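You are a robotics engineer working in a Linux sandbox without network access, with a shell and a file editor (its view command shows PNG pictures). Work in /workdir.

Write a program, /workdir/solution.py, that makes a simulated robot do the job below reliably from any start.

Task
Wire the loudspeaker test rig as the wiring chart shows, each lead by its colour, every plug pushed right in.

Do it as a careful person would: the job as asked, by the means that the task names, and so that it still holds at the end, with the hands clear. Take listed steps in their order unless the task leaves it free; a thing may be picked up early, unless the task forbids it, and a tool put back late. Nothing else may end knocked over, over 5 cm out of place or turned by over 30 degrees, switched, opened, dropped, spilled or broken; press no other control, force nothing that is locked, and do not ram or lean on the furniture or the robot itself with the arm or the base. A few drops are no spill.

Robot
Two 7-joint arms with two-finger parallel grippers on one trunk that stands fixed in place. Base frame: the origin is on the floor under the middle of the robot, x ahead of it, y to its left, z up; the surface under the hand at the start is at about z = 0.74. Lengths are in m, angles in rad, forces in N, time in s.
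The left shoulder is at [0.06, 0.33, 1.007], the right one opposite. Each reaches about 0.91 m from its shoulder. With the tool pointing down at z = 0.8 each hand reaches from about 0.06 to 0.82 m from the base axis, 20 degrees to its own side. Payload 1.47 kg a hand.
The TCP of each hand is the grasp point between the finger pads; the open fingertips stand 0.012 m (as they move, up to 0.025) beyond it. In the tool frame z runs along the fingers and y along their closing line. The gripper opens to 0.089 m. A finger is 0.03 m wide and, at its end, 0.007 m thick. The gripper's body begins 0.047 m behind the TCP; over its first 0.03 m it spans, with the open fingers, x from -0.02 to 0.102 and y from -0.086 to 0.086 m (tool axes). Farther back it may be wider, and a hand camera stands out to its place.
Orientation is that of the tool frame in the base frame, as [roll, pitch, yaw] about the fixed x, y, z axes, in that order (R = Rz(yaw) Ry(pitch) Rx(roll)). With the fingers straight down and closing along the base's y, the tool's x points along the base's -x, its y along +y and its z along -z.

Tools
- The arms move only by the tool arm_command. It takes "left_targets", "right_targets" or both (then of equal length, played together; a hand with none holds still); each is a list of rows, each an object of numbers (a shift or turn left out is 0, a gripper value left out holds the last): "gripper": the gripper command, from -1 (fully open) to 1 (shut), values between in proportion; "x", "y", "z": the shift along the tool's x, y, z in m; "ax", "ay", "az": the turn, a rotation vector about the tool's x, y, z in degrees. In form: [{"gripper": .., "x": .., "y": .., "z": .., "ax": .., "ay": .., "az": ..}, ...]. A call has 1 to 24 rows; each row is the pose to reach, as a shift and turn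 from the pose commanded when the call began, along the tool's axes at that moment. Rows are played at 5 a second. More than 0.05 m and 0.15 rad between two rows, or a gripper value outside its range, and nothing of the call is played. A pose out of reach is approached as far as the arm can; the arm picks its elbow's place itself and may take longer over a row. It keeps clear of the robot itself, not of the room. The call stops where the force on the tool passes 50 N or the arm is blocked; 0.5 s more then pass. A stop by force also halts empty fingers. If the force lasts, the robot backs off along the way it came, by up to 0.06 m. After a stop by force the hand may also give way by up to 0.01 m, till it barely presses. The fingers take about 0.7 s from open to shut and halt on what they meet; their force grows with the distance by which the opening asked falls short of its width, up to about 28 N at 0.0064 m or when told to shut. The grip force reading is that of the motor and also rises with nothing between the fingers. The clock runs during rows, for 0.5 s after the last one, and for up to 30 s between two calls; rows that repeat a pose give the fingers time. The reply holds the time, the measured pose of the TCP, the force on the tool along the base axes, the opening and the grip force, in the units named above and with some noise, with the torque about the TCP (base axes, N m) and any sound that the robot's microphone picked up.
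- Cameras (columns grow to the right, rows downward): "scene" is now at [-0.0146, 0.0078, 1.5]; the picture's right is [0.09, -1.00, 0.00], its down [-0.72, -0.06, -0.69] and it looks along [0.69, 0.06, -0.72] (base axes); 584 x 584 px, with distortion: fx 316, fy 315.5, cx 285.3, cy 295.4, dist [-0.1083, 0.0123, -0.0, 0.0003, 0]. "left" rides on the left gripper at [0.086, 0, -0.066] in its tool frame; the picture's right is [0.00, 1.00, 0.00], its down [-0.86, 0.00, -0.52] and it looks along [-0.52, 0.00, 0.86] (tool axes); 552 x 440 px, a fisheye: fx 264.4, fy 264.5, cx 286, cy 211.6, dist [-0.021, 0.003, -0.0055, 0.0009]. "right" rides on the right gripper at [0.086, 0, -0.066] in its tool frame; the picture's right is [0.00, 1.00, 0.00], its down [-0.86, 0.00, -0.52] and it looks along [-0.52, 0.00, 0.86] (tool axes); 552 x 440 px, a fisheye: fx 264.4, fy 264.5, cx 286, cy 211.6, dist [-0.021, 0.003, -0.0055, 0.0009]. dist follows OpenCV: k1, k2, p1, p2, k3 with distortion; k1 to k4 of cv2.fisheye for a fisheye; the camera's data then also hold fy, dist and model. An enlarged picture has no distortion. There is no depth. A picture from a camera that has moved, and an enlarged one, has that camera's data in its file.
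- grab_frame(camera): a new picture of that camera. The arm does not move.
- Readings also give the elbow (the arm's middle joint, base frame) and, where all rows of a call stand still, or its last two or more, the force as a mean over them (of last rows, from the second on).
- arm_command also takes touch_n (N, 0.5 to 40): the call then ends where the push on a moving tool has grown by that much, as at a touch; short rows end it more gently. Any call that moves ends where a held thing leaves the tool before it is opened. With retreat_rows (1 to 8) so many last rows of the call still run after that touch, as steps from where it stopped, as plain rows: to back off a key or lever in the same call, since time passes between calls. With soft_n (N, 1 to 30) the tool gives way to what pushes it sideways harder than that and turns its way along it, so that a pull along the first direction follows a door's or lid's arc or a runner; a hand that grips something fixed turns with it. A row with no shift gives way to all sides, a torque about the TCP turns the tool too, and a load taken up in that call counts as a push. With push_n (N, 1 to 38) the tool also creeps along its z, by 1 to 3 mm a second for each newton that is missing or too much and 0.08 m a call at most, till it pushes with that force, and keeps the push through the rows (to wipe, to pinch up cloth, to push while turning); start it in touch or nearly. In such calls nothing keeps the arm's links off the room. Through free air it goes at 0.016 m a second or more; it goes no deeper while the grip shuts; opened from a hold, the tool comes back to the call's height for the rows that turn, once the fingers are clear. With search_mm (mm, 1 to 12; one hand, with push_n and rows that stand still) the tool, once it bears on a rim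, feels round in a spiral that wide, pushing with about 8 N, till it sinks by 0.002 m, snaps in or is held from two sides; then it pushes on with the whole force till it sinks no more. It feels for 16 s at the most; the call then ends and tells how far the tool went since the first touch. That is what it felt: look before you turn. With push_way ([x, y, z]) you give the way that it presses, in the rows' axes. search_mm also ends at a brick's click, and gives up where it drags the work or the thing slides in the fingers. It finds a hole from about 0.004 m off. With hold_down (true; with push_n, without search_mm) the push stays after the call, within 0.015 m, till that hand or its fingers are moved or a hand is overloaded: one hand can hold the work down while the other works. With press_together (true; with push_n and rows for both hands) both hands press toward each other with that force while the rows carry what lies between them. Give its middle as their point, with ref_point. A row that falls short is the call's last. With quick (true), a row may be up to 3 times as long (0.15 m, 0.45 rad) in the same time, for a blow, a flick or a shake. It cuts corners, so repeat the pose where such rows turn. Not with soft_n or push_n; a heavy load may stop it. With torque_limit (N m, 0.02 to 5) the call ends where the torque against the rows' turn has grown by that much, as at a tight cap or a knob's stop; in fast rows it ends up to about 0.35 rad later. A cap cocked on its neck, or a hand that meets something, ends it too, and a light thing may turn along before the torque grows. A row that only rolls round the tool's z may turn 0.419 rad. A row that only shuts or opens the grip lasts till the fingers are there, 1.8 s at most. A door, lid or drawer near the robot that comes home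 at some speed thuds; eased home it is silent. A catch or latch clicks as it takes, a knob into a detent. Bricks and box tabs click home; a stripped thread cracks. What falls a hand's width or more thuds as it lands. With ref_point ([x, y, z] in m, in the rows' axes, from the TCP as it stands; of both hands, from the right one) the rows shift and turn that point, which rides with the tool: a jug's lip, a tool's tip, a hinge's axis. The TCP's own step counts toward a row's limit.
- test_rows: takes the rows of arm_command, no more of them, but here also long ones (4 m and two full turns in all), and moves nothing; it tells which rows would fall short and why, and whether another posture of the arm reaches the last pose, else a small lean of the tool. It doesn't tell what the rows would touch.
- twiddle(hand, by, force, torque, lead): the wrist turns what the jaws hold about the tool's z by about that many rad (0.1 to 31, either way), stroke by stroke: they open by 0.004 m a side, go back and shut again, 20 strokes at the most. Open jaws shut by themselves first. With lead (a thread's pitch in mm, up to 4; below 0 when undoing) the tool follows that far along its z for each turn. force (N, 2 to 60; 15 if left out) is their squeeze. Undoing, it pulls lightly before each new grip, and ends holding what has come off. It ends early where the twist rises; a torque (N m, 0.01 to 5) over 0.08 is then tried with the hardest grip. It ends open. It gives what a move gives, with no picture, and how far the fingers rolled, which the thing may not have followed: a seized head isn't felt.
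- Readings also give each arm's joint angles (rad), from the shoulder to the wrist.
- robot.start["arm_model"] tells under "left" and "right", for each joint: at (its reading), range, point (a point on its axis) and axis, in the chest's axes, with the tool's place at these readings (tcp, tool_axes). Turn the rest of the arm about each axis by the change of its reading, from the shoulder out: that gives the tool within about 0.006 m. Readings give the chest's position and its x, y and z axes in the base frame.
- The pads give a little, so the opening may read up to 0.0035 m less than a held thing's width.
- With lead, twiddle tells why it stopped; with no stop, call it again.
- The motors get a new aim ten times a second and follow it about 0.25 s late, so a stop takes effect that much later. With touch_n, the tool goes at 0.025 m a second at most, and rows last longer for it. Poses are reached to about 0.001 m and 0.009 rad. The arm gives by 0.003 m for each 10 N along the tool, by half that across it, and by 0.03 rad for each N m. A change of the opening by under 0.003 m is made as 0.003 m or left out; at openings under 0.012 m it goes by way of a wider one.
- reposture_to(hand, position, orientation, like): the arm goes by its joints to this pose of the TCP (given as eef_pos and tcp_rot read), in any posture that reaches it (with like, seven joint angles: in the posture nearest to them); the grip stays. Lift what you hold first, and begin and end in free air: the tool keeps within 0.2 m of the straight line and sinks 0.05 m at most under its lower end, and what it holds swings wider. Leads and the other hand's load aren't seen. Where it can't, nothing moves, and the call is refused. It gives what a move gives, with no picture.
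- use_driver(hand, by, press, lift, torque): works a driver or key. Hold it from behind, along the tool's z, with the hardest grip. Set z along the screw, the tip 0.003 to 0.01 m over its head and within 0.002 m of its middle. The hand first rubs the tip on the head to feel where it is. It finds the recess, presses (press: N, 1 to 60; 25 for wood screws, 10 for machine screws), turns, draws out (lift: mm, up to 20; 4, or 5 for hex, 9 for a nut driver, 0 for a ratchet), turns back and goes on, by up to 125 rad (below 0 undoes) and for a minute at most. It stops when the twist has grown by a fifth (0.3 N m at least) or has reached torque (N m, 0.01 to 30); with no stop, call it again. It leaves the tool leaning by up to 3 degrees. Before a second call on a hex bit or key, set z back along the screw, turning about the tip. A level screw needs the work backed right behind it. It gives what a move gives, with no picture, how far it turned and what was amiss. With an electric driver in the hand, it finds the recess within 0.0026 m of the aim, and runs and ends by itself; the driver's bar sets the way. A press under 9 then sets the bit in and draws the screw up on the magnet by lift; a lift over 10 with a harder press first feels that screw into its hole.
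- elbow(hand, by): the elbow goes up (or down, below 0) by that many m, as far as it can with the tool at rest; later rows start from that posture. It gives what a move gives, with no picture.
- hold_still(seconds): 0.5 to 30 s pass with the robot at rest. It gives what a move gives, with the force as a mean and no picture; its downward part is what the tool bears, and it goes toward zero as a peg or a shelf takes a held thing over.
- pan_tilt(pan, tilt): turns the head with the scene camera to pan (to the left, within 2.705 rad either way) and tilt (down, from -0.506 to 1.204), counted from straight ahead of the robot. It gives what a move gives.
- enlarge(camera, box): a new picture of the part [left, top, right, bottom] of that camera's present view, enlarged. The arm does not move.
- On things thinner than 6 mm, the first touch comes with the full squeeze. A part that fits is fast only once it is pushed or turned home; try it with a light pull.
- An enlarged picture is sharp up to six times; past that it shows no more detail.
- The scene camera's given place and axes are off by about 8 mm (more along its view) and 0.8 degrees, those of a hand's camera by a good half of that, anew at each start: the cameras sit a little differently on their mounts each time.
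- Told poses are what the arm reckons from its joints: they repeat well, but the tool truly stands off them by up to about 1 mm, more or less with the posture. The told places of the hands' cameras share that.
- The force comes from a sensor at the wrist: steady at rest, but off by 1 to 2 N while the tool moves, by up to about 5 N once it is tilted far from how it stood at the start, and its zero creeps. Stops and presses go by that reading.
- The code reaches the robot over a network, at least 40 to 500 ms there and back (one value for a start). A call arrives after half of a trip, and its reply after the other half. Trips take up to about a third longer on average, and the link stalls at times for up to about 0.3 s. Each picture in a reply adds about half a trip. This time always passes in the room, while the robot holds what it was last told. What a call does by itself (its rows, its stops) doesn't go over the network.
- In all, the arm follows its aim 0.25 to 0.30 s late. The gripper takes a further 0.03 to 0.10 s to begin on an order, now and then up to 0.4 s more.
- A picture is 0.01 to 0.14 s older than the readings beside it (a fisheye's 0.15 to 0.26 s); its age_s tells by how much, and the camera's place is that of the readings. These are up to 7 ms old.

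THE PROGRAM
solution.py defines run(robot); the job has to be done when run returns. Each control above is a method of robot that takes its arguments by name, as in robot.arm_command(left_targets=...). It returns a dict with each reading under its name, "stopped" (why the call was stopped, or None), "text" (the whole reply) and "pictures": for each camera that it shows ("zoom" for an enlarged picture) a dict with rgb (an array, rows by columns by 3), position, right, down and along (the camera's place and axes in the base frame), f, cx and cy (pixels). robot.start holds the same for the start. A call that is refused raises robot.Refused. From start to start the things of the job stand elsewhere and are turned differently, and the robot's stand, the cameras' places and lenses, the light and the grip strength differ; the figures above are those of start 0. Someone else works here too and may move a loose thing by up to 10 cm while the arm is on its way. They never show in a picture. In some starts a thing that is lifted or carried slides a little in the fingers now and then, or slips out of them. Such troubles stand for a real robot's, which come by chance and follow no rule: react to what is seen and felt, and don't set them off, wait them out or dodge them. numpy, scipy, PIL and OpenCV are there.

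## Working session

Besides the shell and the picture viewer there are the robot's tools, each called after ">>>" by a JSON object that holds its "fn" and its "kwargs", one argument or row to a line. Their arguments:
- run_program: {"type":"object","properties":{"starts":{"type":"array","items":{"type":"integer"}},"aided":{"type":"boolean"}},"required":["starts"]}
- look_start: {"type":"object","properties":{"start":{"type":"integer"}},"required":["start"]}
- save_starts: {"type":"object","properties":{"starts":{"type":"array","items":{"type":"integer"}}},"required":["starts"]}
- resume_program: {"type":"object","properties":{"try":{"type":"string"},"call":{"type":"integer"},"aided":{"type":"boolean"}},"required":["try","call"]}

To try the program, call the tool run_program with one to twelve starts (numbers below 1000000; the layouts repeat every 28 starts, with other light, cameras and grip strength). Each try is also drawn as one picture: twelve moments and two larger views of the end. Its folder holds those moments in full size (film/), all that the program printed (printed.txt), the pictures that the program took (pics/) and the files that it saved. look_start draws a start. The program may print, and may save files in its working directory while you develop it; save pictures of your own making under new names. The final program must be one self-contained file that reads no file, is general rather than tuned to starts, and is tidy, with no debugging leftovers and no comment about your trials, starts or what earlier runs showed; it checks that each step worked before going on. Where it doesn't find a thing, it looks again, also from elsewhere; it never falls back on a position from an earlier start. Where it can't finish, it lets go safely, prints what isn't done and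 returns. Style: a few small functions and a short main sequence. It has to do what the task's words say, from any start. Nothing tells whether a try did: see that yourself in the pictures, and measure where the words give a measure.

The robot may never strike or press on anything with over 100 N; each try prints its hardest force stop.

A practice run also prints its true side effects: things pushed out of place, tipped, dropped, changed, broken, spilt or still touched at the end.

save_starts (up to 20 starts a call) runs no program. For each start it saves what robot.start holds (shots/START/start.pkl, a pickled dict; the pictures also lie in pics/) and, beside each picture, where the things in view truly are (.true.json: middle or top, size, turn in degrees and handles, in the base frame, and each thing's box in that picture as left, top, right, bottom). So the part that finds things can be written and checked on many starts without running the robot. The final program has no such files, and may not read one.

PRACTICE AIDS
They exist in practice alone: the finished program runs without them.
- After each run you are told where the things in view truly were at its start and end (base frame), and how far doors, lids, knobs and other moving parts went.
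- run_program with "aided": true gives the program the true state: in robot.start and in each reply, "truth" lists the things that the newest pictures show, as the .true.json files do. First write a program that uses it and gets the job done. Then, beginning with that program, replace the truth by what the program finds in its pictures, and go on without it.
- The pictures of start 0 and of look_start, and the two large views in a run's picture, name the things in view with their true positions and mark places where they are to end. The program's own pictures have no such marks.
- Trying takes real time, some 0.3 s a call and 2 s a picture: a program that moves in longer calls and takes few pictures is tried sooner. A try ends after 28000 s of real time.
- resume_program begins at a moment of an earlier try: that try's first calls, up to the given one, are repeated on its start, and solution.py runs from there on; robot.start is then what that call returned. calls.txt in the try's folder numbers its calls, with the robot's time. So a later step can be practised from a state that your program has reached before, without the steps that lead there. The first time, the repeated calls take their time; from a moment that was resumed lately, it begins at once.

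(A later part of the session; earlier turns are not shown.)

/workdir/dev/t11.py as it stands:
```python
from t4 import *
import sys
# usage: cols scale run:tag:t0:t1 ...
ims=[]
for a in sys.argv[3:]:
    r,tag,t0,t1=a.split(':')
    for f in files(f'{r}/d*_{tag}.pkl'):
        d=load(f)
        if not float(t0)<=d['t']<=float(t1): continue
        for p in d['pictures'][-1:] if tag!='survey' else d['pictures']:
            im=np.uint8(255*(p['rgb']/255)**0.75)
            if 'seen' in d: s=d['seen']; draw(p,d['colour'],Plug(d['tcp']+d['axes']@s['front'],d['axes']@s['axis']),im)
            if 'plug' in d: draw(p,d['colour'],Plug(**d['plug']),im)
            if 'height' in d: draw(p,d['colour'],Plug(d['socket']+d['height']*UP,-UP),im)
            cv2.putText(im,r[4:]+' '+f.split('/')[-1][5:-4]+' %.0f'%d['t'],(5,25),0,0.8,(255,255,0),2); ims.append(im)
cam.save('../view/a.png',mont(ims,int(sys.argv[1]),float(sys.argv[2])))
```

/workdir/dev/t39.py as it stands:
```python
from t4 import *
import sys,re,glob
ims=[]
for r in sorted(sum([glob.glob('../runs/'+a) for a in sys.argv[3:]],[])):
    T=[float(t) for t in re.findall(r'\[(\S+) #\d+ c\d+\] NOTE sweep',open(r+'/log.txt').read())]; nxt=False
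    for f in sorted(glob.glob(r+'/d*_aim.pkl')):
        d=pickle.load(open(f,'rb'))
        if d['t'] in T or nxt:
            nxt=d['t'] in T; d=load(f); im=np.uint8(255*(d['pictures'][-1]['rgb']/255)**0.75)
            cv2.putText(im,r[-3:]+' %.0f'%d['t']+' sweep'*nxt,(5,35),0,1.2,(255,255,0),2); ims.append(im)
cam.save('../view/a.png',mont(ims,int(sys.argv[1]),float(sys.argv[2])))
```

```bash
cd /workdir/dev; cat src/50_plugs* src/60_choose*
```

```text
# ---------------------------------------------------------------- seeing plugs

def chroma(rgb):
    """Colours without their brightness."""
    return (rgb + 6) / (rgb + 6).sum(-1, keepdims=True) - 1 / 3


def features(picture, colour):
    """For each pixel: how much it has this plug colour, and the logarithms of its red, green and blue."""
    rgb = cv2.GaussianBlur(picture['rgb'].astype(np.float32), (0, 0), 1.0) / np.float32(picture['cast'])
    found, wanted = chroma(rgb), chroma(np.float32(KINDS[colour].rgb))
    if colour == 'white':
        size = 2 * min(round(0.017 * picture['f'] / (picture['position'][2] - TABLE_Z)), 100) + 1
        ground = cv2.medianBlur(np.uint8(rgb.max(2).clip(0, 255)), size)
        tint = np.clip(np.log((rgb.mean(2) + 8) / (ground + 8.0)) / 0.25, -0.3, 1)
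        tint *= np.clip(2 - np.linalg.norm(found, axis=2) / 0.04, 0, 1)
    else:
        along = found @ unit(wanted)
        aside = np.linalg.norm(found - along[..., None] * unit(wanted), axis=2)
        tint = np.clip(1.8 * (along - 1.3 * aside) / np.linalg.norm(wanted), 0, 1)
    return np.dstack([tint, np.log(rgb + 8)]).astype(np.float32)


def spot_plugs(pictures, colour, middle, axes, size):
    """How much a plug seems to lie at each of many places and headings round `middle`: scores, places, headings."""
    u, v = (np.arange(-n // 2 - 34, n // 2 + 34) / 1000 for n in np.rint(np.array(size) * 1000))
    grid, headings, total = plane(middle, *axes.T[:2], u, v), np.arange(0, 2 * np.pi, np.pi / 16), []
    for picture in pictures:
        view = cv2.GaussianBlur(sample(features(picture, colour), project(picture, grid)), (0, 0), 1.2)
        view[~within(picture, grid, 3)] = np.nan
        tint, light, scores = view[..., 0], view[..., 1:].max(2), []
        for c, s in zip(np.cos(headings), np.sin(headings)):
            def at(image, *places):
                steps = [(round(34 + a * s + b * c), round(34 + a * c - b * s)) for a, b in places]
                return np.array([image[i:i + len(v) - 68:2, j:j + len(u) - 68:2] for i, j in steps])
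            barrel = at(tint, *product((-8, 0, 8), (-3.5, 3.5)))
            round_it = at(tint, (-6, 12), (6, 12), (-6, -12), (6, -12), (22, 5), (22, -5), (-21, 0))
            fill = np.clip((barrel.mean(0) + barrel.min(0)) / 2 - round_it, -0.5, 1).mean(0).clip(0)
            dark = at(light, (-21, 10), (-21, -10), (0, 0)).mean(0) - at(light, (-19, 0), (-21, 0)).mean(0)
            cord = np.fmax.reduce(at(tint, *product((-31,), (-6, -3, 0, 3, 6))), initial=0)
            scores.append(fill * np.clip(dark / 0.6, 0, 1) * np.clip(0.5 + cord, 0, 1))
        total.append(scores)
    total = np.array(total)
    total = np.nansum(total, 0) / np.isfinite(total).sum(0).clip(1)
    return total, grid[34:-34:2, 34:-34:2], headings + heading_of(axes[:, 0])


def peaks(scores, places, headings, least):
    """The separate best places of such a map, as scores and plugs."""
    best, found = scores.max(0), []
    while best.max() > least and len(found) < 6:
        where = np.unravel_index(best.argmax(), best.shape)
        axis = level(headings[scores[:, where[0], where[1]].argmax()])
        found.append((best.max(), Plug(places[where] + axis * BARREL / 2, axis)))
        best[np.linalg.norm(places - places[where], axis=2) < 0.025] = 0
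    return found


def outline(kind, fronts, axes, eye):
    """Points on the outlines of plugs as seen from `eye`, their outward normals, and which part each is of."""
    sight = unit(fronts - axes * BARREL / 2 - eye)
    away = np.sum(axes * sight, 1, keepdims=True)
    side, ahead = unit(np.cross(axes, sight)), unit(axes - away * sight)
    bulge, marks = np.sign(away) * unit(away * axes - sight), []

    def edge(part, radius, *distances):
        for distance, sign in product(distances, (-1, 1)):
            marks.append((fronts + distance * axes + sign * radius * side, sign * side, part))

    def rim(part, radius, distance, bend, facing, *shares):
        for share in np.r_[shares, np.negative(shares)]:
            rest = np.sqrt(1 - share ** 2)
            marks.append((fronts + distance * axes + radius * (share * side + bend * rest * bulge),
                          unit(bend * facing * share * np.abs(away) * side + facing * rest * ahead), part))
    edge('barrel', kind.radius, *np.linspace(-BARREL + 0.002, -0.002, 6))
    rim('front', kind.radius - 0.0005, -0.0002, 1, 1, 0.15, 0.45, 0.75)
    rim('barrel', kind.radius - 0.0005, 0.0004 - BARREL, -1, -1, 0.78, 0.88)
    rim('neck', np.where(away > 0, 0.00375, -kind.radius), -BARREL, 1, -1, 0.15, 0.45)
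    edge('relief', 0.0033, -BARREL - 0.0045)
    edge('relief', 0.0030, -BARREL - 0.0075)
    edge('pin', kind.pin_radius, *(kind.pin * np.array([0.55, 0.8])))
    rim('pin', kind.pin_radius / 2, kind.pin, 1, 1, 0.3)
    points, normals, parts = zip(*marks)
    return np.stack(points, 1), np.stack(normals, 1), np.array(parts)


def outline_steps(picture, image, kind, fronts, axes, blur):
    """By how much the image is higher inside these plugs' outlines than outside, and the part at each point."""
    points, normals, parts = outline(kind, fronts, axes, picture['position'])
    inside, outside = (sample(image, project(picture, points + sign * blur * normals)) for sign in (-1, 1))
    return (inside - outside) * within(picture, points)[..., None], parts


def lying_score(picture, image, kind, fronts, axes, blur):
    """How well the picture shows these plugs from the side, where their colour stands out."""
    step, parts = outline_steps(picture, image, kind, fronts, axes, blur)
    tint, light, any_edge = step[..., 0], step[..., 1:].mean(2), np.linalg.norm(step[..., 1:], axis=2)
    return np.select([parts == 'relief', parts == 'pin'], [np.tanh(-light / 0.5), np.tanh(any_edge / 0.5)],
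                     0.7 * np.tanh(1.2 * tint) + 0.3 * np.tanh(any_edge / 0.8)).mean(1)


def upright_score(picture, image, kind, fronts, axes, also):
    """How well the picture shows these plugs from behind: by the relief, the front's edge and one more part."""
    step, parts = outline_steps(picture, image[..., 1:], kind, fronts, axes, 0.00035)
    edge = np.linalg.norm(step, axis=2)
    edge /= edge + 0.25
    return (0.27 * np.tanh(step[:, parts == 'neck'].max(2)).mean(1) + 0.33 * edge[:, parts == 'front'].mean(1)
            + 0.12 * np.tanh(-step[:, parts == 'relief'].max(2) / 0.6).mean(1) + 0.28 * edge[:, parts == also].mean(1))


def fit_plug(pictures, colour, guess):
    """The plug that best fits the outlines in the pictures, and its score."""
    views = [(picture, features(picture, colour)) for picture in pictures]

    def plugs(x):
        axes = level(x[:, 3]) * np.cos(x[:, 4:]) - UP * np.sin(x[:, 4:])
        return x[:, :3] + axes * BARREL / 2, axes
    x = np.r_[guess.front - guess.axis * BARREL / 2, heading_of(guess.axis), np.arcsin(-guess.axis[2])]
    for blur, spread in (0.0025, 1.0), (0.0012, 0.4), (0.0005, 0.15):
        x, score = climb(lambda x: np.mean([lying_score(*view, KINDS[colour], *plugs(x), blur) for view in views], 0),
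                         x, spread * np.array([0.003, 0.003, 0.004, 0.15, 0.25]))
    front, axis = plugs(x[None])
    return score, Plug(front[0], axis[0])


def fit_held(arm, picture, colour, guess):
    """The score and the plug between the fingers, which may have slid along its axis or turned, in the tool frame."""
    image, axes, tcp = features(picture, colour), arm.axes, arm.pose[:3]

    def plugs(x):
        slide, aside, lean, skew = x[:, :1], x[:, 1:2], x[:, 2] + np.arcsin(guess.axis[2]), x[:, 3]
        axis = unit(np.column_stack([-np.cos(lean), skew, np.sin(lean)]))
        pivot = (guess.front + (slide - 0.02) * guess.axis) * [1, 0, 1] + aside * [0, 1, 0]
        return pivot + 0.02 * axis, axis

    def score(x):
        front, axis = plugs(x)
        seen = upright_score(picture, image, KINDS[colour], tcp + front @ axes.T, axis @ axes.T, 'pin')
        return seen - 0.02 * np.log1p(np.square(x / [0.003, 0.002, 0.06, 0.015])).sum(1)
    grid = np.array(list(product(np.arange(-0.01, 0.01, 0.0004), np.arange(-0.0028, 0.003, 0.0007),
                                 np.arange(-0.25, 0.25, 0.0125), (-0.045, 0, 0.045))))
    scores = np.concatenate([score(part) for part in np.array_split(grid, 4)])
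    x, best = climb(score, grid[scores.argmax()], [0.0003, 0.0004, 0.008, 0.01], 5)
    front, axis = plugs(x[None])
    return best, Plug(front[0], axis[0])


def crossed(picture, place):
    """Whether a coloured cord runs across the socket at this place."""
    disc = place + np.arange(1, 10)[:, None, None] / 1000 * level(np.arange(0, 2 * np.pi, 0.2))
    colours = chroma(sample(picture['rgb'], project(picture, disc)) / picture['cast'])
    return np.mean(np.linalg.norm(colours, axis=2) > 0.22) > 0.04


def standing(picture, colour, place):
    """By how much the plug in the socket at this place stands proud."""
    heights = np.arange(-0.003, KINDS[colour].pin, 0.0002)
    fronts, axes = place + heights[:, None] * UP, np.tile(-UP, (len(heights), 1))
    scores = upright_score(picture, features(picture, colour), KINDS[colour], fronts, axes, 'barrel')
    log('  standing', colour, round(heights[scores.argmax()] * 1000, 1), round(scores.max(), 2))  # DEV
    dump('seat', pictures=[picture], colour=colour, socket=place, height=heights[scores.argmax()])  # DEV
    return heights[scores.argmax()]
# ---------------------------------------------------------------- choosing the next plug and its way

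Job = namedtuple('Job', 'colour plug socket roll facing tow')
Way = namedtuple('Way', 'home aside above grasp lifted towed halfway gate seat away risen end')


def nominal_hold(kind):
    """How a plug is meant to lie in the tool frame."""
    axis, below = np.array([-np.cos(LEAN), 0, np.sin(LEAN)]), np.array([np.sin(LEAN), 0, np.cos(LEAN)])
    return Plug([FINGER_HALF, 0, FINGER_END] + 0.033 * axis - (kind.radius - 0.0008) * below, axis)


def grasp_pose(kind, plug, roll):
    tilt = np.arcsin(-plug.axis[..., 2]) - LEAN
    return pose_with(nominal_hold(kind).front, plug.front, heading_of(-plug.axis), tilt, roll)


def seat_pose(hold, socket, heading):
    """The pose at which a plug held like this is upright and right in."""
    return pose_with(hold.front, socket, heading, np.arccos(hold.axis[2]))


def wiring_way(rig, job, heading, bend):
    """From home down to a plug, with it into its socket, and home again."""
    kind, home = KINDS[job.colour], rig.home + [0, 0, 0, job.facing, 0, 0]
    grasp = grasp_pose(kind, job.plug, job.roll)
    seat = seat_pose(nominal_hold(kind), rig.sockets[job.socket], home[3] + heading)
    back, above = -level(seat[3]), shifted(grasp, 0.07 * UP)
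    side = level(grasp[3] + np.pi / 2)
    aside = shifted(above, 0.06 * side * np.sign(side @ (rig.home - grasp)[:3]) + 0.03 * UP)
    towed = shifted(above, job.tow)
    gate = shifted(seat, (kind.pin + 0.03) * UP + 0.035 * back)
    halfway = np.r_[0.43 * (towed[:3] + gate[:3]) + 0.14 * rig.home[:3] - 0.008 * UP, seat[3] + bend, 0.3, 0]
    away = shifted(seat, 0.045 * back + 0.03 * UP)
    risen = np.r_[away[:3] + 0.04 * back + 0.08 * UP, away[3], 0.6, 0]
    if job.facing:  # the hand has to cross the row of plugs
        halfway[:3], gate = seat[:3] + 0.12 * UP - 0.05 * back, shifted(seat, 0.1 * UP + 0.01 * back)
        risen[2] = rig.home[2]
    return Way(home, aside, above, grasp, above, towed, halfway, gate, seat, away, risen, home)


def wiring_ways(rig, job):
    """The ways on which a job may be done, and what speaks against each; turning inward loops a cord round the socket."""
    headings, bends = np.array(list(product(np.radians(np.arange(-45, 61, 15)), (-0.5, 0.3)))).T
    costs = 0.3 * np.abs(headings) + 0.8 * (bends < 0) * (job.plug.axis @ rig.axes[:, 1] > 0.7)
    return [wiring_way(rig, job, *choice) for choice in zip(headings, bends)], costs


def survey(arm, rig, u, tilt):
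    """Pictures of the table and the boxes from a pose near home, to which the hand comes back."""
    if tilt:
        pose = rig.pose(u, 0.08, 0.23, 0, tilt)
        set_out(arm, rig, [[rig.home, pose]])
        arm.move(pose)
    front, back = (-0.16, 0.16) if tilt else (0.02, 0.33)
    pictures = [arm.look(rig.at([[u, front, -0.04], [u + 0.26, back, -0.04]]), 0) for u in (-0.09, 0.12, 0.33)]
    dump('survey', pictures=pictures, origin=rig.origin, heading=rig.heading)  # DEV
    if tilt:
        arm.move(rig.home)
    return pictures


def loose_plugs(pictures, rig, colour, count, known=()):
    """Up to `count` plugs that lie behind the boxes, or else on them or before them."""
    found = list(known)
    for v, w, depth in (0.205, -0.038, 0.3), (0.008, 0.008, 0.1), (-0.095, -0.038, 0.1):
        if len(found) < count:
            for score, plug in peaks(*spot_plugs(pictures, colour, rig.at([0.245, v, w]), rig.axes, (0.68, depth)), 0.5):
                taken = [other.front for other in found] + [rig.sockets[i] for i in rig.filled]
                taken += [place for seen_as, place in rig.mistaken if seen_as == colour]
                if all(np.linalg.norm((plug.front - place)[:2]) > 0.014 for place in taken):
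                    found.append(plug)
                    log('  found', colour, round(float(score), 2), (rig.local(plug.front) * 1000).round()[:2], round(np.degrees(heading_of(plug.axis) - rig.heading)))  # DEV
    return found[:count]


class Table:
    """A map of the leads that lie behind the boxes, with one cell to the millimetre."""
    CORNER, SIZE = np.array([-90, 50]), np.array([680, 300])

    def __init__(self, pictures, rig, plugs):
        self.rig, self.plugs = rig, plugs
        spans = (np.arange(first, first + size) / 1000 for first, size in zip(self.CORNER, self.SIZE))
        grid = plane(rig.at([0, 0, 0.003 - RIG_HEIGHT]), *rig.axes.T[:2], *spans)
        self.leads, self.covered = {}, {}
        for colour, own in plugs.items():
            seen = np.uint8(np.max([sample(features(p, colour)[..., 0], project(p, grid)) for p in pictures], 0) > 0.4)
            for plug in own:
                self.draw(seen, plug, KINDS[colour].pin, -0.045, 1, 7)
            for other in plugs.keys() - {colour}:
                for plug in plugs[other]:
                    self.draw(seen, plug, KINDS[other].pin, 0, 0, 3)
            pieces = cv2.connectedComponents(seen)[1]
            ends = {self.read(pieces, plug.front - 0.014 * plug.axis) for plug in own}
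            self.leads[colour], self.covered[colour] = np.isin(pieces, list(ends - {0})), len(ends) > 1
        self.room = {colour: self.room_round(colour) for colour in plugs}

    def cell(self, points):
        return np.clip(np.rint(self.rig.local(points)[..., :2] * 1000).astype(int) - self.CORNER, 0, self.SIZE - 1)

    def read(self, image, points):
        return image[tuple(self.cell(points).T[::-1])]

    def draw(self, image, plug, first, last, value, width):
        cv2.line(image, *self.cell(plug.front + np.outer([first, last], plug.axis)).tolist(), value, width)

    def room_round(self, colour):
        """For each cell, how far the nearest other lead or the end of the free table is."""
        others = np.ones(self.SIZE[::-1])
        others[10:250, 15:610] = 0
        others += sum(lead for other, lead in self.leads.items() if other != colour)
        return cv2.distanceTransform(np.uint8(others == 0), cv2.DIST_L2, 3).clip(0, 100) / 1000


def trailed(hold, poses, places):
    """Where a lead's other plug is dragged to while the held one goes through these poses; for many ways at once."""
    for leg in zip(poses, poses[1:]):
        for pose in between(*leg, 0.03, 0.4):
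            anchors = pose[:, :3] + tool_axes(pose) @ (hold.front - STIFF_END * hold.axis)
            leash = np.sqrt(np.clip(LEASH ** 2 - (anchors[:, 2:] - places[:, 2:]) ** 2, 0, None))
            reach = (places - anchors) * [1, 1, 0]
            places = places - unit(reach) * np.clip(np.linalg.norm(reach, axis=1, keepdims=True) - leash, 0, None)
    return places


def awkwardness(arm, rig, kind, plugs, roll=0.0):
    """How hard it would be to take each of these plugs."""
    grasps = grasp_pose(kind, plugs, roll)
    near = [nearness(arm, rig, *arm.chain.reach(poses))[:, 5:].max(1) for poses in (grasps, shifted(grasps, 0.07 * UP))]
    return np.max(near, 0).clip(0, 5) + 80 * np.clip(-0.035 - rig.local(plugs.front)[:, 0], 0, None)


def best_roll(arm, rig, kind, plug, most):
    """The roll at which the hand best reaches a plug and keeps clear of things; a rolled hand takes it less deep."""
    rolls, plugs = np.linspace(-most, most, 9), Plug(*(np.tile(part, (9, 1)) for part in plug))
    return rolls[(awkwardness(arm, rig, kind, plugs, rolls) + 0.6 * np.abs(rolls) / most).argmin()]


def towings(arm, rig, job, other, table):
    """The job with the tows that best leave the lead's other plug where it can be taken, each with its cost."""
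    kind, along, socket = KINDS[job.colour], unit(job.plug.axis * [1, 1, 0]), rig.sockets[job.socket]
    tows = np.array(list(product(np.arange(-0.08, 0.21, 0.04), (0, 0.04, 0.08, 0.14), (0, 0.08, 0.14, 0.2))))
    jobs = [job._replace(tow=tow) for tow in tows @ [along, rig.axes[:, 1], UP]]
    ways = Way(*np.array([joined(rig.home, wiring_way(rig, job, 0, 0))[1:] for job in jobs]).swapaxes(0, 1))
    poses = [ways.lifted, ways.towed, ways.halfway, ways.gate, shifted(ways.seat, (kind.pin + 0.022) * UP)]
    places = trailed(nominal_hold(kind), poses, np.tile(other.front, (len(jobs), 1)))
    outward, moved = (places - socket) * [1, 1, 0], np.linalg.norm(places - other.front, axis=1, keepdims=True)
    slack = np.clip(0.25 - np.linalg.norm(outward, axis=1, keepdims=True), 0, None)
    outcomes = [places + slack * other.axis, places + 0.1 * moved * other.axis + 0.01 * unit(outward),
                places - 0.1 * moved * rig.axes[:, 1]]
    costs = 3 * np.linalg.norm(tows, axis=1) + 15 * slack[:, 0] + 3 * (outward @ other.axis < 0)
    costs += sum(awkwardness(arm, rig, kind, Plug(place, unit(outward))) for place in outcomes)
    costs += 80 * np.clip(0.025 - table.read(table.room[job.colour], places), 0, None)
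    costs += 20 * (nearness(arm, rig, *arm.chain.reach(ways.towed))[:, 5:].max(1) > 1)
    NOW.setdefault('trail', {}).update({id(jobs[k].tow): (rig.local(places[k]) * 1000).round()[:2] for k in range(len(jobs))})  # DEV
    return [(costs[k], jobs[k]) for k in np.argsort(costs)[:3]]


def finger_room(table, colour, plugs):
    """How much room the fingers have beside each of these plugs."""
    return np.min([table.read(table.room[colour], plugs.front + along * plugs.axis + aside * np.cross(UP, plugs.axis))
                   for along, aside in product((-0.008, -0.02, -0.032), (-0.013, 0.013))], 0)


def better_place(arm, rig, table, job):
    """The shift that would leave a job's plug where the fingers have room and the arm reaches it well."""
    steps = np.arange(-0.09, 0.091, 0.015)
    shifts = np.array(list(product(steps, steps, [0])))
    plugs, size = Plug(job.plug.front + shifts, np.tile(job.plug.axis, (len(shifts), 1))), np.linalg.norm(shifts, axis=1)
    costs = awkwardness(arm, rig, KINDS[job.colour], plugs) - 100 * finger_room(table, job.colour, plugs).clip(0, 0.018)
    return shifts[(costs + 10 * size + 9 * (size < 0.01)).argmin()]


def possible_jobs(arm, rig, table, colour, sockets, failed):
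    """The jobs that a lead offers, with their costs: half-done leads first, then those on top and in front."""
    plugs = sorted(table.plugs[colour], key=lambda plug: rig.local(plug.front)[0])
    fronts = np.reshape([plug.front for plug in plugs], (-1, 3))
    rolls = [best_roll(arm, rig, KINDS[colour], plug, 0.12) for plug in plugs]
    facings = (0,) if rig.local(arm.chain.points[0])[1] > 0 else (0, np.pi)
    for (k, plug), (n, socket), facing in product(enumerate(plugs), enumerate(sockets), facings):
        job = Job(colour, plug, socket, rolls[k], facing, np.zeros(3))
        cost = 8 * table.covered[colour] + (len(sockets) - 1) * (10 + 100 * np.mean(rig.local(fronts)[:, 1]))
        cost += 500 * max(0, 0.007 - finger_room(table, colour, plug)) + 5 * abs(job.roll) + 0.5 * facing
        cost += sum(3 + 2 * (other.socket == socket) for other in failed if other.colour == colour)
        if len(plugs) < 2:
            beyond = np.clip(rig.local(plug.front)[0] - SOCKET_U[socket] + 0.03, 0, 0.1)
            inward = -beyond * abs(plug.axis @ rig.axes[:, 1]) * rig.axes[:, 0]
            for share in 1, 0.5, 0:
                yield cost + 10 * (len(sockets) - 1) + 2 * (1 - share), job._replace(tow=inward + share * ARCH * UP)
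        else:  # a lead whose ends change sides loops down over the sockets beside it
            yield from ((cost + 4 * (k != n) + more, job) for more, job in towings(arm, rig, job, plugs[1 - k], table))


def look_round(arm, rig, empty):
    """The table with a loose plug for each empty socket, looked for from further places where one is missing."""
    plugs, views = {colour: [] for colour in empty}, []
    for u, tilt in (0, 0), (0.16, 0.4), (0.34, 0.4):
        if any(len(found) < len(empty[colour]) for colour, found in plugs.items()):
            views.append(survey(arm, rig, u, tilt))
            plugs = {colour: loose_plugs(views[-1], rig, colour, len(empty[colour]), found)
                     for colour, found in plugs.items()}
    if not any(plugs.values()):
        rig.mistaken.clear()
        raise Trouble('no loose plug was found')
    return Table(views[0], rig, plugs)


def choose(arm, rig, jobs, costs):
    """The best job for which the arm has a way; the arm takes up a posture for it."""
    log('  jobs', [(round(float(c), 1), j.colour[0], round(rig.local(j.plug.front)[0] * 1000), j.socket, round(float(j.roll), 2), 'R' * bool(j.facing)) for c, j in zip(costs[:12], jobs)])  # DEV
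    for leeway, first, facing in product((1, 1.5), range(0, len(jobs), 6), (0, np.pi)):
        options = [(job, way, cost + more) for job, cost in zip(jobs[first:first + 6], costs[first:])
                   if job.facing == facing for way, more in zip(*wiring_ways(rig, job))]
        with suppress(Trouble):
            if options:
                some, ways, totals = zip(*options)
                return some[set_out(arm, rig, ways, np.array(totals), leeway=leeway)]
    raise Hemmed('no plug lay within reach')
```

```bash
cd /workdir/dev; python3 t39.py 6 0.45 058_start145; cp /workdir/view/a.png /workdir/view/b.png; python3 t11.py 4 0.7 058_start145:seat:380:470; grep -v '^ *\(move\|sight\|press\|eased\|lead\|swing\)' ../runs/058_start145/log.txt | sed -n 1,200p | cut -c1-200 | awk '/>> red/{f=1} f' | head -60
```

```text
(no output)
```

View /workdir/view/b.png

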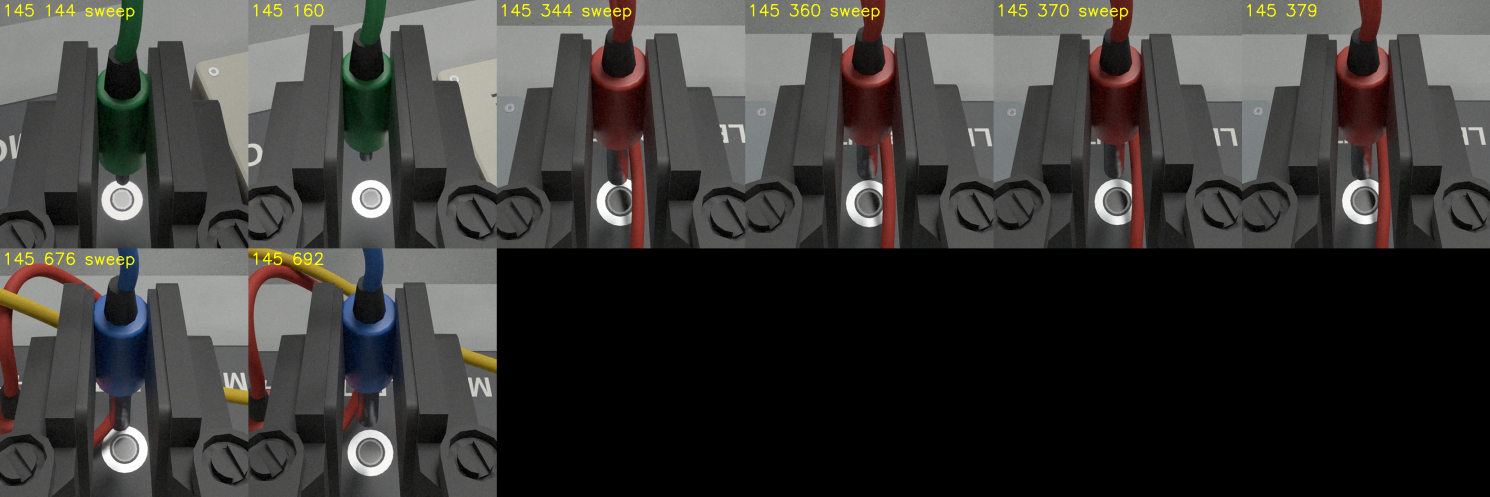

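View /workdir/view/a.png

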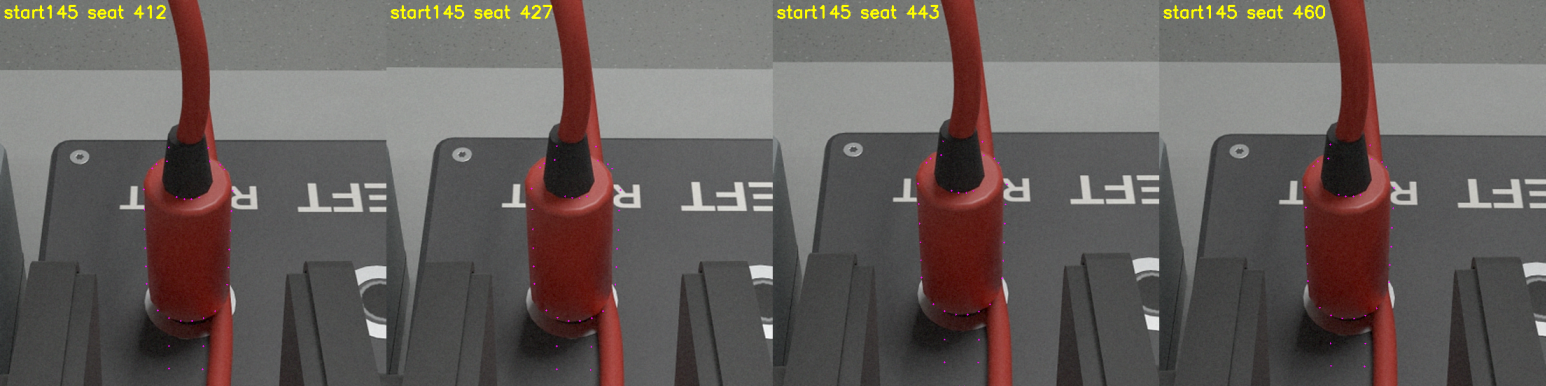

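```bash
cd /workdir/dev; grep -v ' \(move\|sight\|press\|eased\|lead\|swing\) ' ../runs/058_start145/log.txt | cut -c1-200 | awk '/>> red/{f=1} f' | head -70
```

```text
[316.3 #210 c54] >> red [ 81. 177.] socket 8   tow [-80.  40.  80.] trail [371. 182.]
[326.6 #214 c54]   located 0.71 [ 82.191  177.7198   6.9744] head 180 dip 0 moved [ 1.1894  0.7223 -1.0256]
[326.6 #214 c55]   plan 0.37 6 of 16  {}
[328.7 #215 c55]   way heading 0 bend -0.5
[333.7 #218 c55]   down True high 0.0 [-0.2 -0.1  0.3]
[334.8 #219 c55]   gripped 0.014 28.0 [-0.2 -0.1  0. ]
[344.3 #223 c55]   aim 0.82 [-18.7   0.1  25.5] lean 11.9 moved [-0.1  0.1 -0.3] ring 0.45 None 0.014
[344.3 #223 c55] NOTE sweep
[360.2 #231 c56]   aim 0.83 [-18.7  -0.1  25.4] lean 11.6 moved [ 0.  -0.2 -0.1] ring 0.56 [-0.3 -0.4] 0.014
[360.2 #231 c56] NOTE sweep
[369.6 #237 c57]   aim 0.81 [-18.5   0.1  25.4] lean 11.6 moved [ 0.2  0.2 -0. ] ring 0.65 [-0.5 -0.8] 0.014
[369.6 #237 c57] NOTE sweep
[378.9 #243 c57]   aim 0.82 [-17.9   0.   25.4] lean 11.9 moved [ 0.6 -0.1 -0. ] ring 0.51 None 0.014
[394.2 #257 c57]   enter touch 5.2 depth 19.2 False [-0.7  0.8 11.9]
[397.5 #260 c57]    relief 3 0.0072 [-0.2  0.1 -0.2]
[408.8 #271 c57]   shoulder False 0.0072 2.5 [-2.4  2.4 34.4]
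[411.7 #274 c57]   standing red 2.8 0.77
[411.7 #274 c57]   truth [3.0]
[414.5 #276 c57]    relief 3 0.0076 [ 1.2 -0.1  0.4]
[423.7 #285 c57]   shoulder False 0.0076 2.1 [-1.3  1.6 37. ]
[426.6 #288 c58]   standing red 2.0 0.5
[426.6 #288 c58]   truth [3.0]
[429.6 #290 c58]    relief 3 0.0076 [ 1.4 -0.1  1.9]
[439.8 #300 c58]   shoulder False 0.0076 2.1 [-1.9  1.3 39.7]
[443.1 #303 c58]   standing red 2.2 0.67
[443.1 #303 c58]   truth [3.0]
[446.1 #305 c58]    relief 3 0.0076 [ 1.4 -0.4  2.2]
[456.7 #315 c58]   shoulder False 0.0076 1.9 [-1.4  1.6 40.8]
[459.6 #318 c58]   standing red 2.8 0.66
[459.6 #318 c58]   truth [3.0]
[462.8 #319 c58] TROUBLE the red plug is not right in its socket
[462.8 #319 c58]   plan 0.01 0 of 1  {}
[464.2 #323 c58]   found yellow 0.97 [433. 207.] 0
[464.2 #323 c58]   found yellow 0.97 [ 21. 207.] -180
[464.2 #323 c59]   found purple 0.95 [ 21. 267.] -180
[464.2 #323 c59]   found purple 0.9 [433. 267.] 0
[464.2 #323 c59]   found red 0.97 [385. 183.] 56
[464.2 #323 c60]   found blue 0.97 [ 45. 237.] -180
[464.2 #323 c60]   found blue 0.97 [457. 237.] 0
[464.2 #323 c62]   jobs [(3.0, 'r', 385, 11, 0.0, ''), (4.0, 'r', 385, 11, 0.0, ''), (5.0, 'r', 385, 11, 0.0, ''), (30.8, 'y', 21, 3, 0.0, ''), (30.9, 'y', 21, 3, 0.0, ''), (30.9, 'y', 21, 3, 0.0, '')
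[470.9 #324 c63]   plan 3.33 9 of 96  {}
[470.9 #324 c63] >> red [385. 183.] socket 11   tow [  0.   0. 100.] trail 
[474.2 #328 c64]   located 0.66 [382.117  179.6707   7.4049] head 57 dip 7 moved [-2.6547 -2.9755 -0.5951]
[474.2 #328 c64]   plan 0.3 9 of 16  {}
[476.4 #329 c64]   way heading 15 bend 0.3
[481.1 #332 c64]   down False high -1.6 [-0.3  0.  -0.1]
[482.3 #333 c64]   gripped 0.0136 28.0 [-0.3  0.1 -0.1]
[490.2 #337 c65]   aim 0.8 [-19.2  -0.2  24.5] lean 12.6 moved [-1.1 -0.2  0.2] ring 0.96 [ 0.4 -1.1] 0.0136
[506.5 #352 c65]   enter touch 3.1 depth 20.9 False [-1.2  0.7 11.2]
[509.9 #355 c65]    relief 3 0.0072 [-0.1 -0.6  0.4]
[523.2 #368 c65]   shoulder True 0.0072 -0.4 [-1.2  1.3 33.4]
[526.1 #371 c65]   standing red -1.2 0.61
[526.1 #371 c65]   truth [0.0]
[529.7 #372 c65]   plan 0.0 0 of 1  {}
[531.1 #376 c65]   found yellow 0.97 [ 21. 207.] -180
[531.1 #376 c65]   found yellow 0.97 [433. 207.] 0
[531.1 #376 c66]   found purple 0.96 [ 21. 267.] -180
[531.1 #376 c66]   found purple 0.91 [433. 265.] 0
[531.1 #376 c66]   found blue 0.97 [457. 237.] 0
[531.1 #376 c66]   found blue 0.97 [ 43. 237.] -180
[531.1 #376 c68]   jobs [(30.7, 'y', 21, 3, 0.0, ''), (30.8, 'y', 21, 3, 0.0, ''), (30.8, 'y', 21, 3, 0.0, ''), (30.9, 'y', 433, 9, 0.0, ''), (30.9, 'y', 433, 9, 0.0, ''), (31.0, 'y', 433, 9, 0.0, '')
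[537.4 #377 c69]   plan 31.03 4 of 96  {}
[537.4 #377 c69] >> yellow [ 21. 207.] socket 3   tow [0. 0. 0.] trail [349. 170.]
[542.5 #381 c70]   located 0.74 [ 21.1935 208.8914   5.97  ] head -180 dip 0 moved [ 0.1895  1.8918 -2.03  ]
[542.5 #381 c70]   plan 0.3 4 of 16  {}
[542.5 #381 c70]   way heading -15 bend -0.5
[548.3 #384 c70]   down True high -0.1 [-0.4 -0.1  0.4]
[549.4 #385 c70]   gripped 0.012 28.6 [-0.4  0.   0. ]
[558.5 #389 c71]   aim 0.78 [-18.9  -0.2  26.9] lean 12.8 moved [-0.  -0.2 -0.1] ring 0.92 [-0.5 -0.4] 0.0116
[570.9 #400 c71]   enter touch 3.2 depth 13.6 True [-0.2  0.2 10.5]
```

```bash
cd /workdir/dev; cat t39.py mkres.py callof.py odd.sh; for f in ../runs/04[89]_*/log.txt ../runs/05*/log.txt; do awk -v f=$f '/>> /{if(n)print f, job, "sweeps", n, last; n=0; job=$1" "$5" "$9" "$10} /NOTE sweep/{n++} / aim /{last=$0; sub(/.*ring/,"ring",last)} END{if(n)print f, job, "sweeps", n, last}' $f; done | sed 's#../runs/##; s#/log.txt##'
```

```text
from t4 import *
import sys,re,glob
ims=[]
for r in sorted(sum([glob.glob('../runs/'+a) for a in sys.argv[3:]],[])):
    T=[float(t) for t in re.findall(r'\[(\S+) #\d+ c\d+\] NOTE sweep',open(r+'/log.txt').read())]; nxt=False
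    for f in sorted(glob.glob(r+'/d*_aim.pkl')):
        d=pickle.load(open(f,'rb'))
        if d['t'] in T or nxt:
            nxt=d['t'] in T; d=load(f); im=np.uint8(255*(d['pictures'][-1]['rgb']/255)**0.75)
            cv2.putText(im,r[-3:]+' %.0f'%d['t']+' sweep'*nxt,(5,35),0,1.2,(255,255,0),2); ims.append(im)
cam.save('../view/a.png',mont(ims,int(sys.argv[1]),float(sys.argv[2])))
# python3 mkres.py run:call ... [n=jobs] [extra.py]  -> solution.py that resumes
import sys,re,pickle,numpy as np,subprocess,cam
S={}; n=1; extra=[]
for a in sys.argv[1:]:
    if a.startswith('n='): n=int(a[2:]); continue
    if a.endswith('.py'): extra.append(a); continue
    r,call=a.split(':'); L=open(f'../runs/{r}/log.txt').read(); k=int(r.split('start')[1])
    st=pickle.load(open(f'../shots/{k}/start.pkl','rb'))
    m=re.search(r'(\{.*\}) STATE (\S+) (\[.*?\]) (\[.*?\]) (\[.*?\]) (\S+) (\[.*?\])',L)
    filled=[];job=None
    for l in L.splitlines():
        c=re.match(r'\[\S+ #(\d+) ',l)
        if not c or int(c[1])>int(call): continue
        j=re.search(r'>> .*socket (\d+)',l)
        if j: job=int(j[1])
        if ' standing ' in l: filled.append(job)
    t=[float(l.split()[1]) for l in open(f'../runs/{r}/calls.txt') if l.split()[0]==call][0]
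    tl=lambda v:{k:tl(x) for k,x in v.items()} if isinstance(v,dict) else np.asarray(v).tolist()
    lens={k:tl(v) for k,v in st['pictures'][m[2]].items() if k in('f','fy','cx','cy','dist','model')}
    S[t]=dict(wiring=eval(m[1]),side=m[2],err=eval(m[3]),cast=eval(m[4]),origin=eval(m[5]),heading=float(m[6]),chart=eval(m[7]),filled=filled,lens=lens,model={m[2]:tl(st['arm_model'][m[2]])},chest=[tl(st['chest position']),tl(st['chest axes'])])
open('res.py','w').write('STATES = '+repr(S)+f'\nNJOBS = {n}\n'+'''
def resumed(robot):
    s = STATES[min(STATES, key=lambda t: abs(t - robot.start['time_s']))]
    start = dict(robot.start, arm_model=s['model'], pictures={s['side']: dict(s['lens'], rgb=np.zeros((440, 552, 3)))})
    start['chest position'], start['chest axes'] = s['chest']
    robot = Spy(robot); robot.start = start
    rig = Rig(s['origin'], s['heading']); rig.chart = np.array(s['chart']), 0.45; rig.filled = dict.fromkeys(s['filled'], True)
    arm = Arm(robot, s['side']); arm.mount_error, arm.cast = np.array(s['err']), np.array(s['cast'])
    NOW['near'] = lambda arm: nearness(arm, rig, arm.read('joint angles')[None]).max().round(1)
    return robot, arm, rig, s
class Enough(Exception): pass
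def run(robot):
    global plug_in
    robot, arm, rig, s = resumed(robot); count = []; plain = plug_in
    def plug_in(*a):
        plain(*a); count.append(1)
        if len(count) >= NJOBS: raise Enough
    go_home(arm, rig)
    with suppress(Enough): wire(arm, rig, s['wiring'])
    log('END', sorted(k for k in rig.filled if rig.filled[k]))
    for u in 0.12, 0.33:
        with suppress(Trouble):
            set_out(arm, rig, [[rig.home, rig.pose(u, 0.17, 0.14, 0, 0.9)]]); arm.move(rig.pose(u, 0.17, 0.14, 0, 0.9))
            dump('end', pictures=[arm.look(rig.at([[u - 0.15, 0, 0], [u + 0.15, 0, 0.12]]), 0)]); arm.move(rig.home)
''')
subprocess.run(['python3','build.py','res.py']+extra)
# run colour nth -> call number at home before that job
import sys,re
for a in sys.argv[1:]:
    r,c,k=a.split(':'); L=open(f'../runs/{r}/log.txt').read().splitlines(); C=[l.split() for l in open(f'../runs/{r}/calls.txt')]
    n=[int(re.match(r'\S+ #(\d+)',l)[1]) for l in L if '>> '+c in l][int(k)]
    while C[n-1][-1]!='enlarge' : n-=1
    while C[n-1][-1]=='enlarge': n-=1
    print(f'{r}:{C[n-1][0]}',end=' ')
python3 /workdir/dev/sum.py "$1" | awk '/^==/ || /TROUBLE|NOTE|near|stopped|DOWN[3-9]|T-?[1-9]\.0( |$)|\|.*\||SH.*SH|L0\.[34]|a0\.5/' | cut -c1-${2:-330}
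048_start112 [278.8 white 2 REV sweeps 3 ring 0.36 None 0.0118
048_start112 [630.0 yellow 9 tow sweeps 1 ring 0.79 [ 0.2 -0.5] 0.0118
048_start112 [697.1 blue socket 7 sweeps 1 ring 0.87 [-0.2 -0.5] 0.0141
048_start119 [77.7 green socket 1 sweeps 3 ring 0.34 None 0.0116
048_start119 [263.5 white 0 tow sweeps 3 ring 0.38 None 0.0121
048_start119 [362.5 white 2 tow sweeps 3 ring 0.39 None 0.0121
048_start119 [650.4 yellow socket 3 sweeps 3 ring 0.36 None 0.0121
048_start119 [756.8 yellow 9 tow sweeps 3 ring 0.32 None 0.0116
048_start119 [1096.8 purple socket 4 sweeps 3 ring 0.33 None 0.0121
048_start119 [1203.0 purple 6 tow sweeps 3 ring 0.55 [-0.4  0.1] 0.0121
048_start132 [689.8 purple socket 4 sweeps 1 ring 0.84 [-0.   0.4] 0.012
048_start133 [809.1 purple socket 4 sweeps 1 ring 0.67 [0.1 0.4] 0.012
058_start145 [124.5 green 5 tow sweeps 1 ring 0.95 [-0.4 -0.6] 0.012
058_start145 [316.3 red socket 8 sweeps 3 ring 0.51 None 0.014
058_start145 [657.3 blue socket 7 sweeps 1 ring 0.92 [-0.4 -0.6] 0.014
```

```bash
cd /workdir/dev; sh odd.sh '058*' 330 | cut -c1-220 | head -80
```

```text
== 058_start119
== 058_start120
#29 green [-25 92] s1 tow [-78 24 0]>[284 114] L0.69 h-177 d1 H-30 | a0.79 l13.0 r0.9 e0.3/11.6T SHF2.4/32.3 S0.0/0.71 T0.0 SHF-1.0/34.1 S-0.2/0.74 T0.0
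#225 blue [67 151] s7 tow [33 22 0]>[453 216] L0.66 h-148 d-2 H0 | a0.77 l14.0 r0.72 e-2.2/13.1F SHT7.0/33.1 S-0.6/0.77 T0.0 SHF-0.7/34.9 S-0.4/0.78 T0.0
#468 red [308 216] s11 tow [0 0 100] L0.71 h117 d0 H15 | a0.79 l12.3 r0.9 e3.9/16.4F #511 {'stopped': 'stopped in row 2 (left hand): the arm was blocked; the commanded pose is now the me SHT-0.8/30.9 S-0.6/0.74 T0.0
#521 purple [-47 259] s4>[324 225] L0.68 h179 d0 H-15 | a0.76 l13.2 r0.88 e1.0/7.5F SHT4.4/32.9 S0.4/0.72 T SHF-1.0/38.2 S0.4/0.75 T
== 058_start141
#393 blue [465 243] s10>[227 166] L0.66 h-1 d0 H15 #404(near 0.9 dq 0.01) | a0.79 l12.0 r0.94 e3.6/19.0F SHT-1.1/33.1 #439(near 1.5 dq 0.01) S0.4/0.73 T0.0
== 058_start143
== 058_start144
== 058_start145
#70 green [236 134] s5 tow [-13 0 100] L0.65 h22 d4 H-15 | a0.71 l8.8 r0.48 #82 NOTE sweep | a0.74 l10.7 r0.95 e7.0/12.9F R9 SHT-0.2/33.5 S-0.4/0.73 T0.0
#210 red [81 177] s8 tow [-80 40 80]>[371 182] L0.71 h180 d0 H0 | a0.82 l11.9 r0.45 #223 NOTE sweep | a0.83 l11.6 r0.56 #231 NOTE sweep | a0.81 l11.6 r0.65 #237 NOTE sweep | a0.82 l11.9 r0.51 e5.2/19.2F SHF2.5/34.4 S2.8/
#469 blue [45 239] s7 tow [40 0 0]>[442 223] L0.69 h-180 d0 H0 | a0.85 l11.9 r0.47 #481 NOTE sweep | a0.83 l11.9 r0.92 e3.6/19.2F SHT-0.4/33.5 S-0.2/0.76 T0.0
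== 058_start146
#480 purple [-23 269] s4>[318 229] L0.66 h178 d0 H-15 | a0.78 l9.8 r0.82 e1.2/9.1F SHT2.1/32.3 S-0.4/0.51 T SHF-1.5/37.7 S-1.0/0.55 T
== 058_start150
#185 red [45 177] s8>[447 177] L0.71 h-180 d0 H0 | a0.84 l12.4 r0.92 e2.1/17.9F SHT2.4/33.3 S-0.2/0.8 T0.0 SHF-0.9/35.5 S0.0/0.79 T0.0
#295 yellow [21 207] s3>[349 169] L0.76 h180 d0 H-15 | a0.78 l13.7 r0.85 e1.0/7.8F SHT2.9/32.7 S0.6/0.65 T0.0 SHF-1.2/37.1 S-0.4/0.78 T0.0
#392 blue [45 237] s7>[437 226] L0.69 h180 d0 H0 | a0.86 l12.4 r0.88 e1.3/19.0F SHT3.1/32.5 S-0.2/0.77 T0.0 SHF-1.2/38.3 S-0.2/0.76 T0.0
#451 blue [414 215] s10 tow [-11 0 100] L0.69 h99 d0 H15 | a0.78 l12.4 r0.95 e1.2/29.0T SHF2.8/33. S0.0/0.72 T0.0 SHF-1.4/36.1 S0.0/0.67 T0.0
#516 purple [41 273] s4 roll003>[350 205] L0.67 h179 d0 H-15 | a0.8 l12.9 r0.87 e1.0/1.3F | a0.8 l11.8 r0.86 e2.4/8.8F SHT1.5/33.9 S0.8/0.72 T0.0
#569 purple [352 210] s6 tow [-92 0 100] L0.65 h69 d-1 H0 | a0.79 l13.2 r0.91 e1.6/9.0F SHT2.0/32.1 S-0.8/0.73 T SHF-1.1/38.4 S-0.4/0.74 T #620 END [0, 1, 2, 3, 4, 5, 6, 7, 8, 9, 10, 11]
== 058_start153
#70 green [19 139] s1 tow [-9 0 100] L0.66 h147 d0 H-30 DOWN4.5 DOWN1.7 DOWN1.6 #85 NOTE something lay in the way beside the green plug 0.0189 #86 TROUBLE something lay in the way beside the green plug pull clear left 0.
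== 058_start154
#68 green [-20 124] s1 tow [0 0 100] L0.67 h159 d1 H-30 DOWN7.8 DOWN6.2 DOWN2.8 #84 NOTE something lay in the way beside the green plug 0.0189 #85 TROUBLE something lay in the way beside the green plug DOWN4.5 pull clear
== 058_start156
 #2(near 95.7 dq 0.0)
#71 green [-17 151] s1 tow [0 0 100] L0.63 h149 d0 H-30 DOWN3.2 DOWN3.2 | a0.77 l12.7 r0.9 e4.2/9.8F SHT-1.3/37.1 S-0.4/0.72 T0.0
== 058_start157
#292 yellow [21 205] s3>[350 169] L0.73 h-180 d0 H-15 | a0.78 l13.1 r0.92 e0.5/7.4F SHT3.1/32.7 S-0.6/0.76 T0.0 SHF-0.7/40.5 S1.0/0.63 T0.0
```

>>> {"fn": "save_starts", "kwargs": {
  "starts": [145]
}}

```text
shots/145: start.pkl, pics/000_scene.true.json, pics/000_right.true.json, pics/000_left.true.json
```

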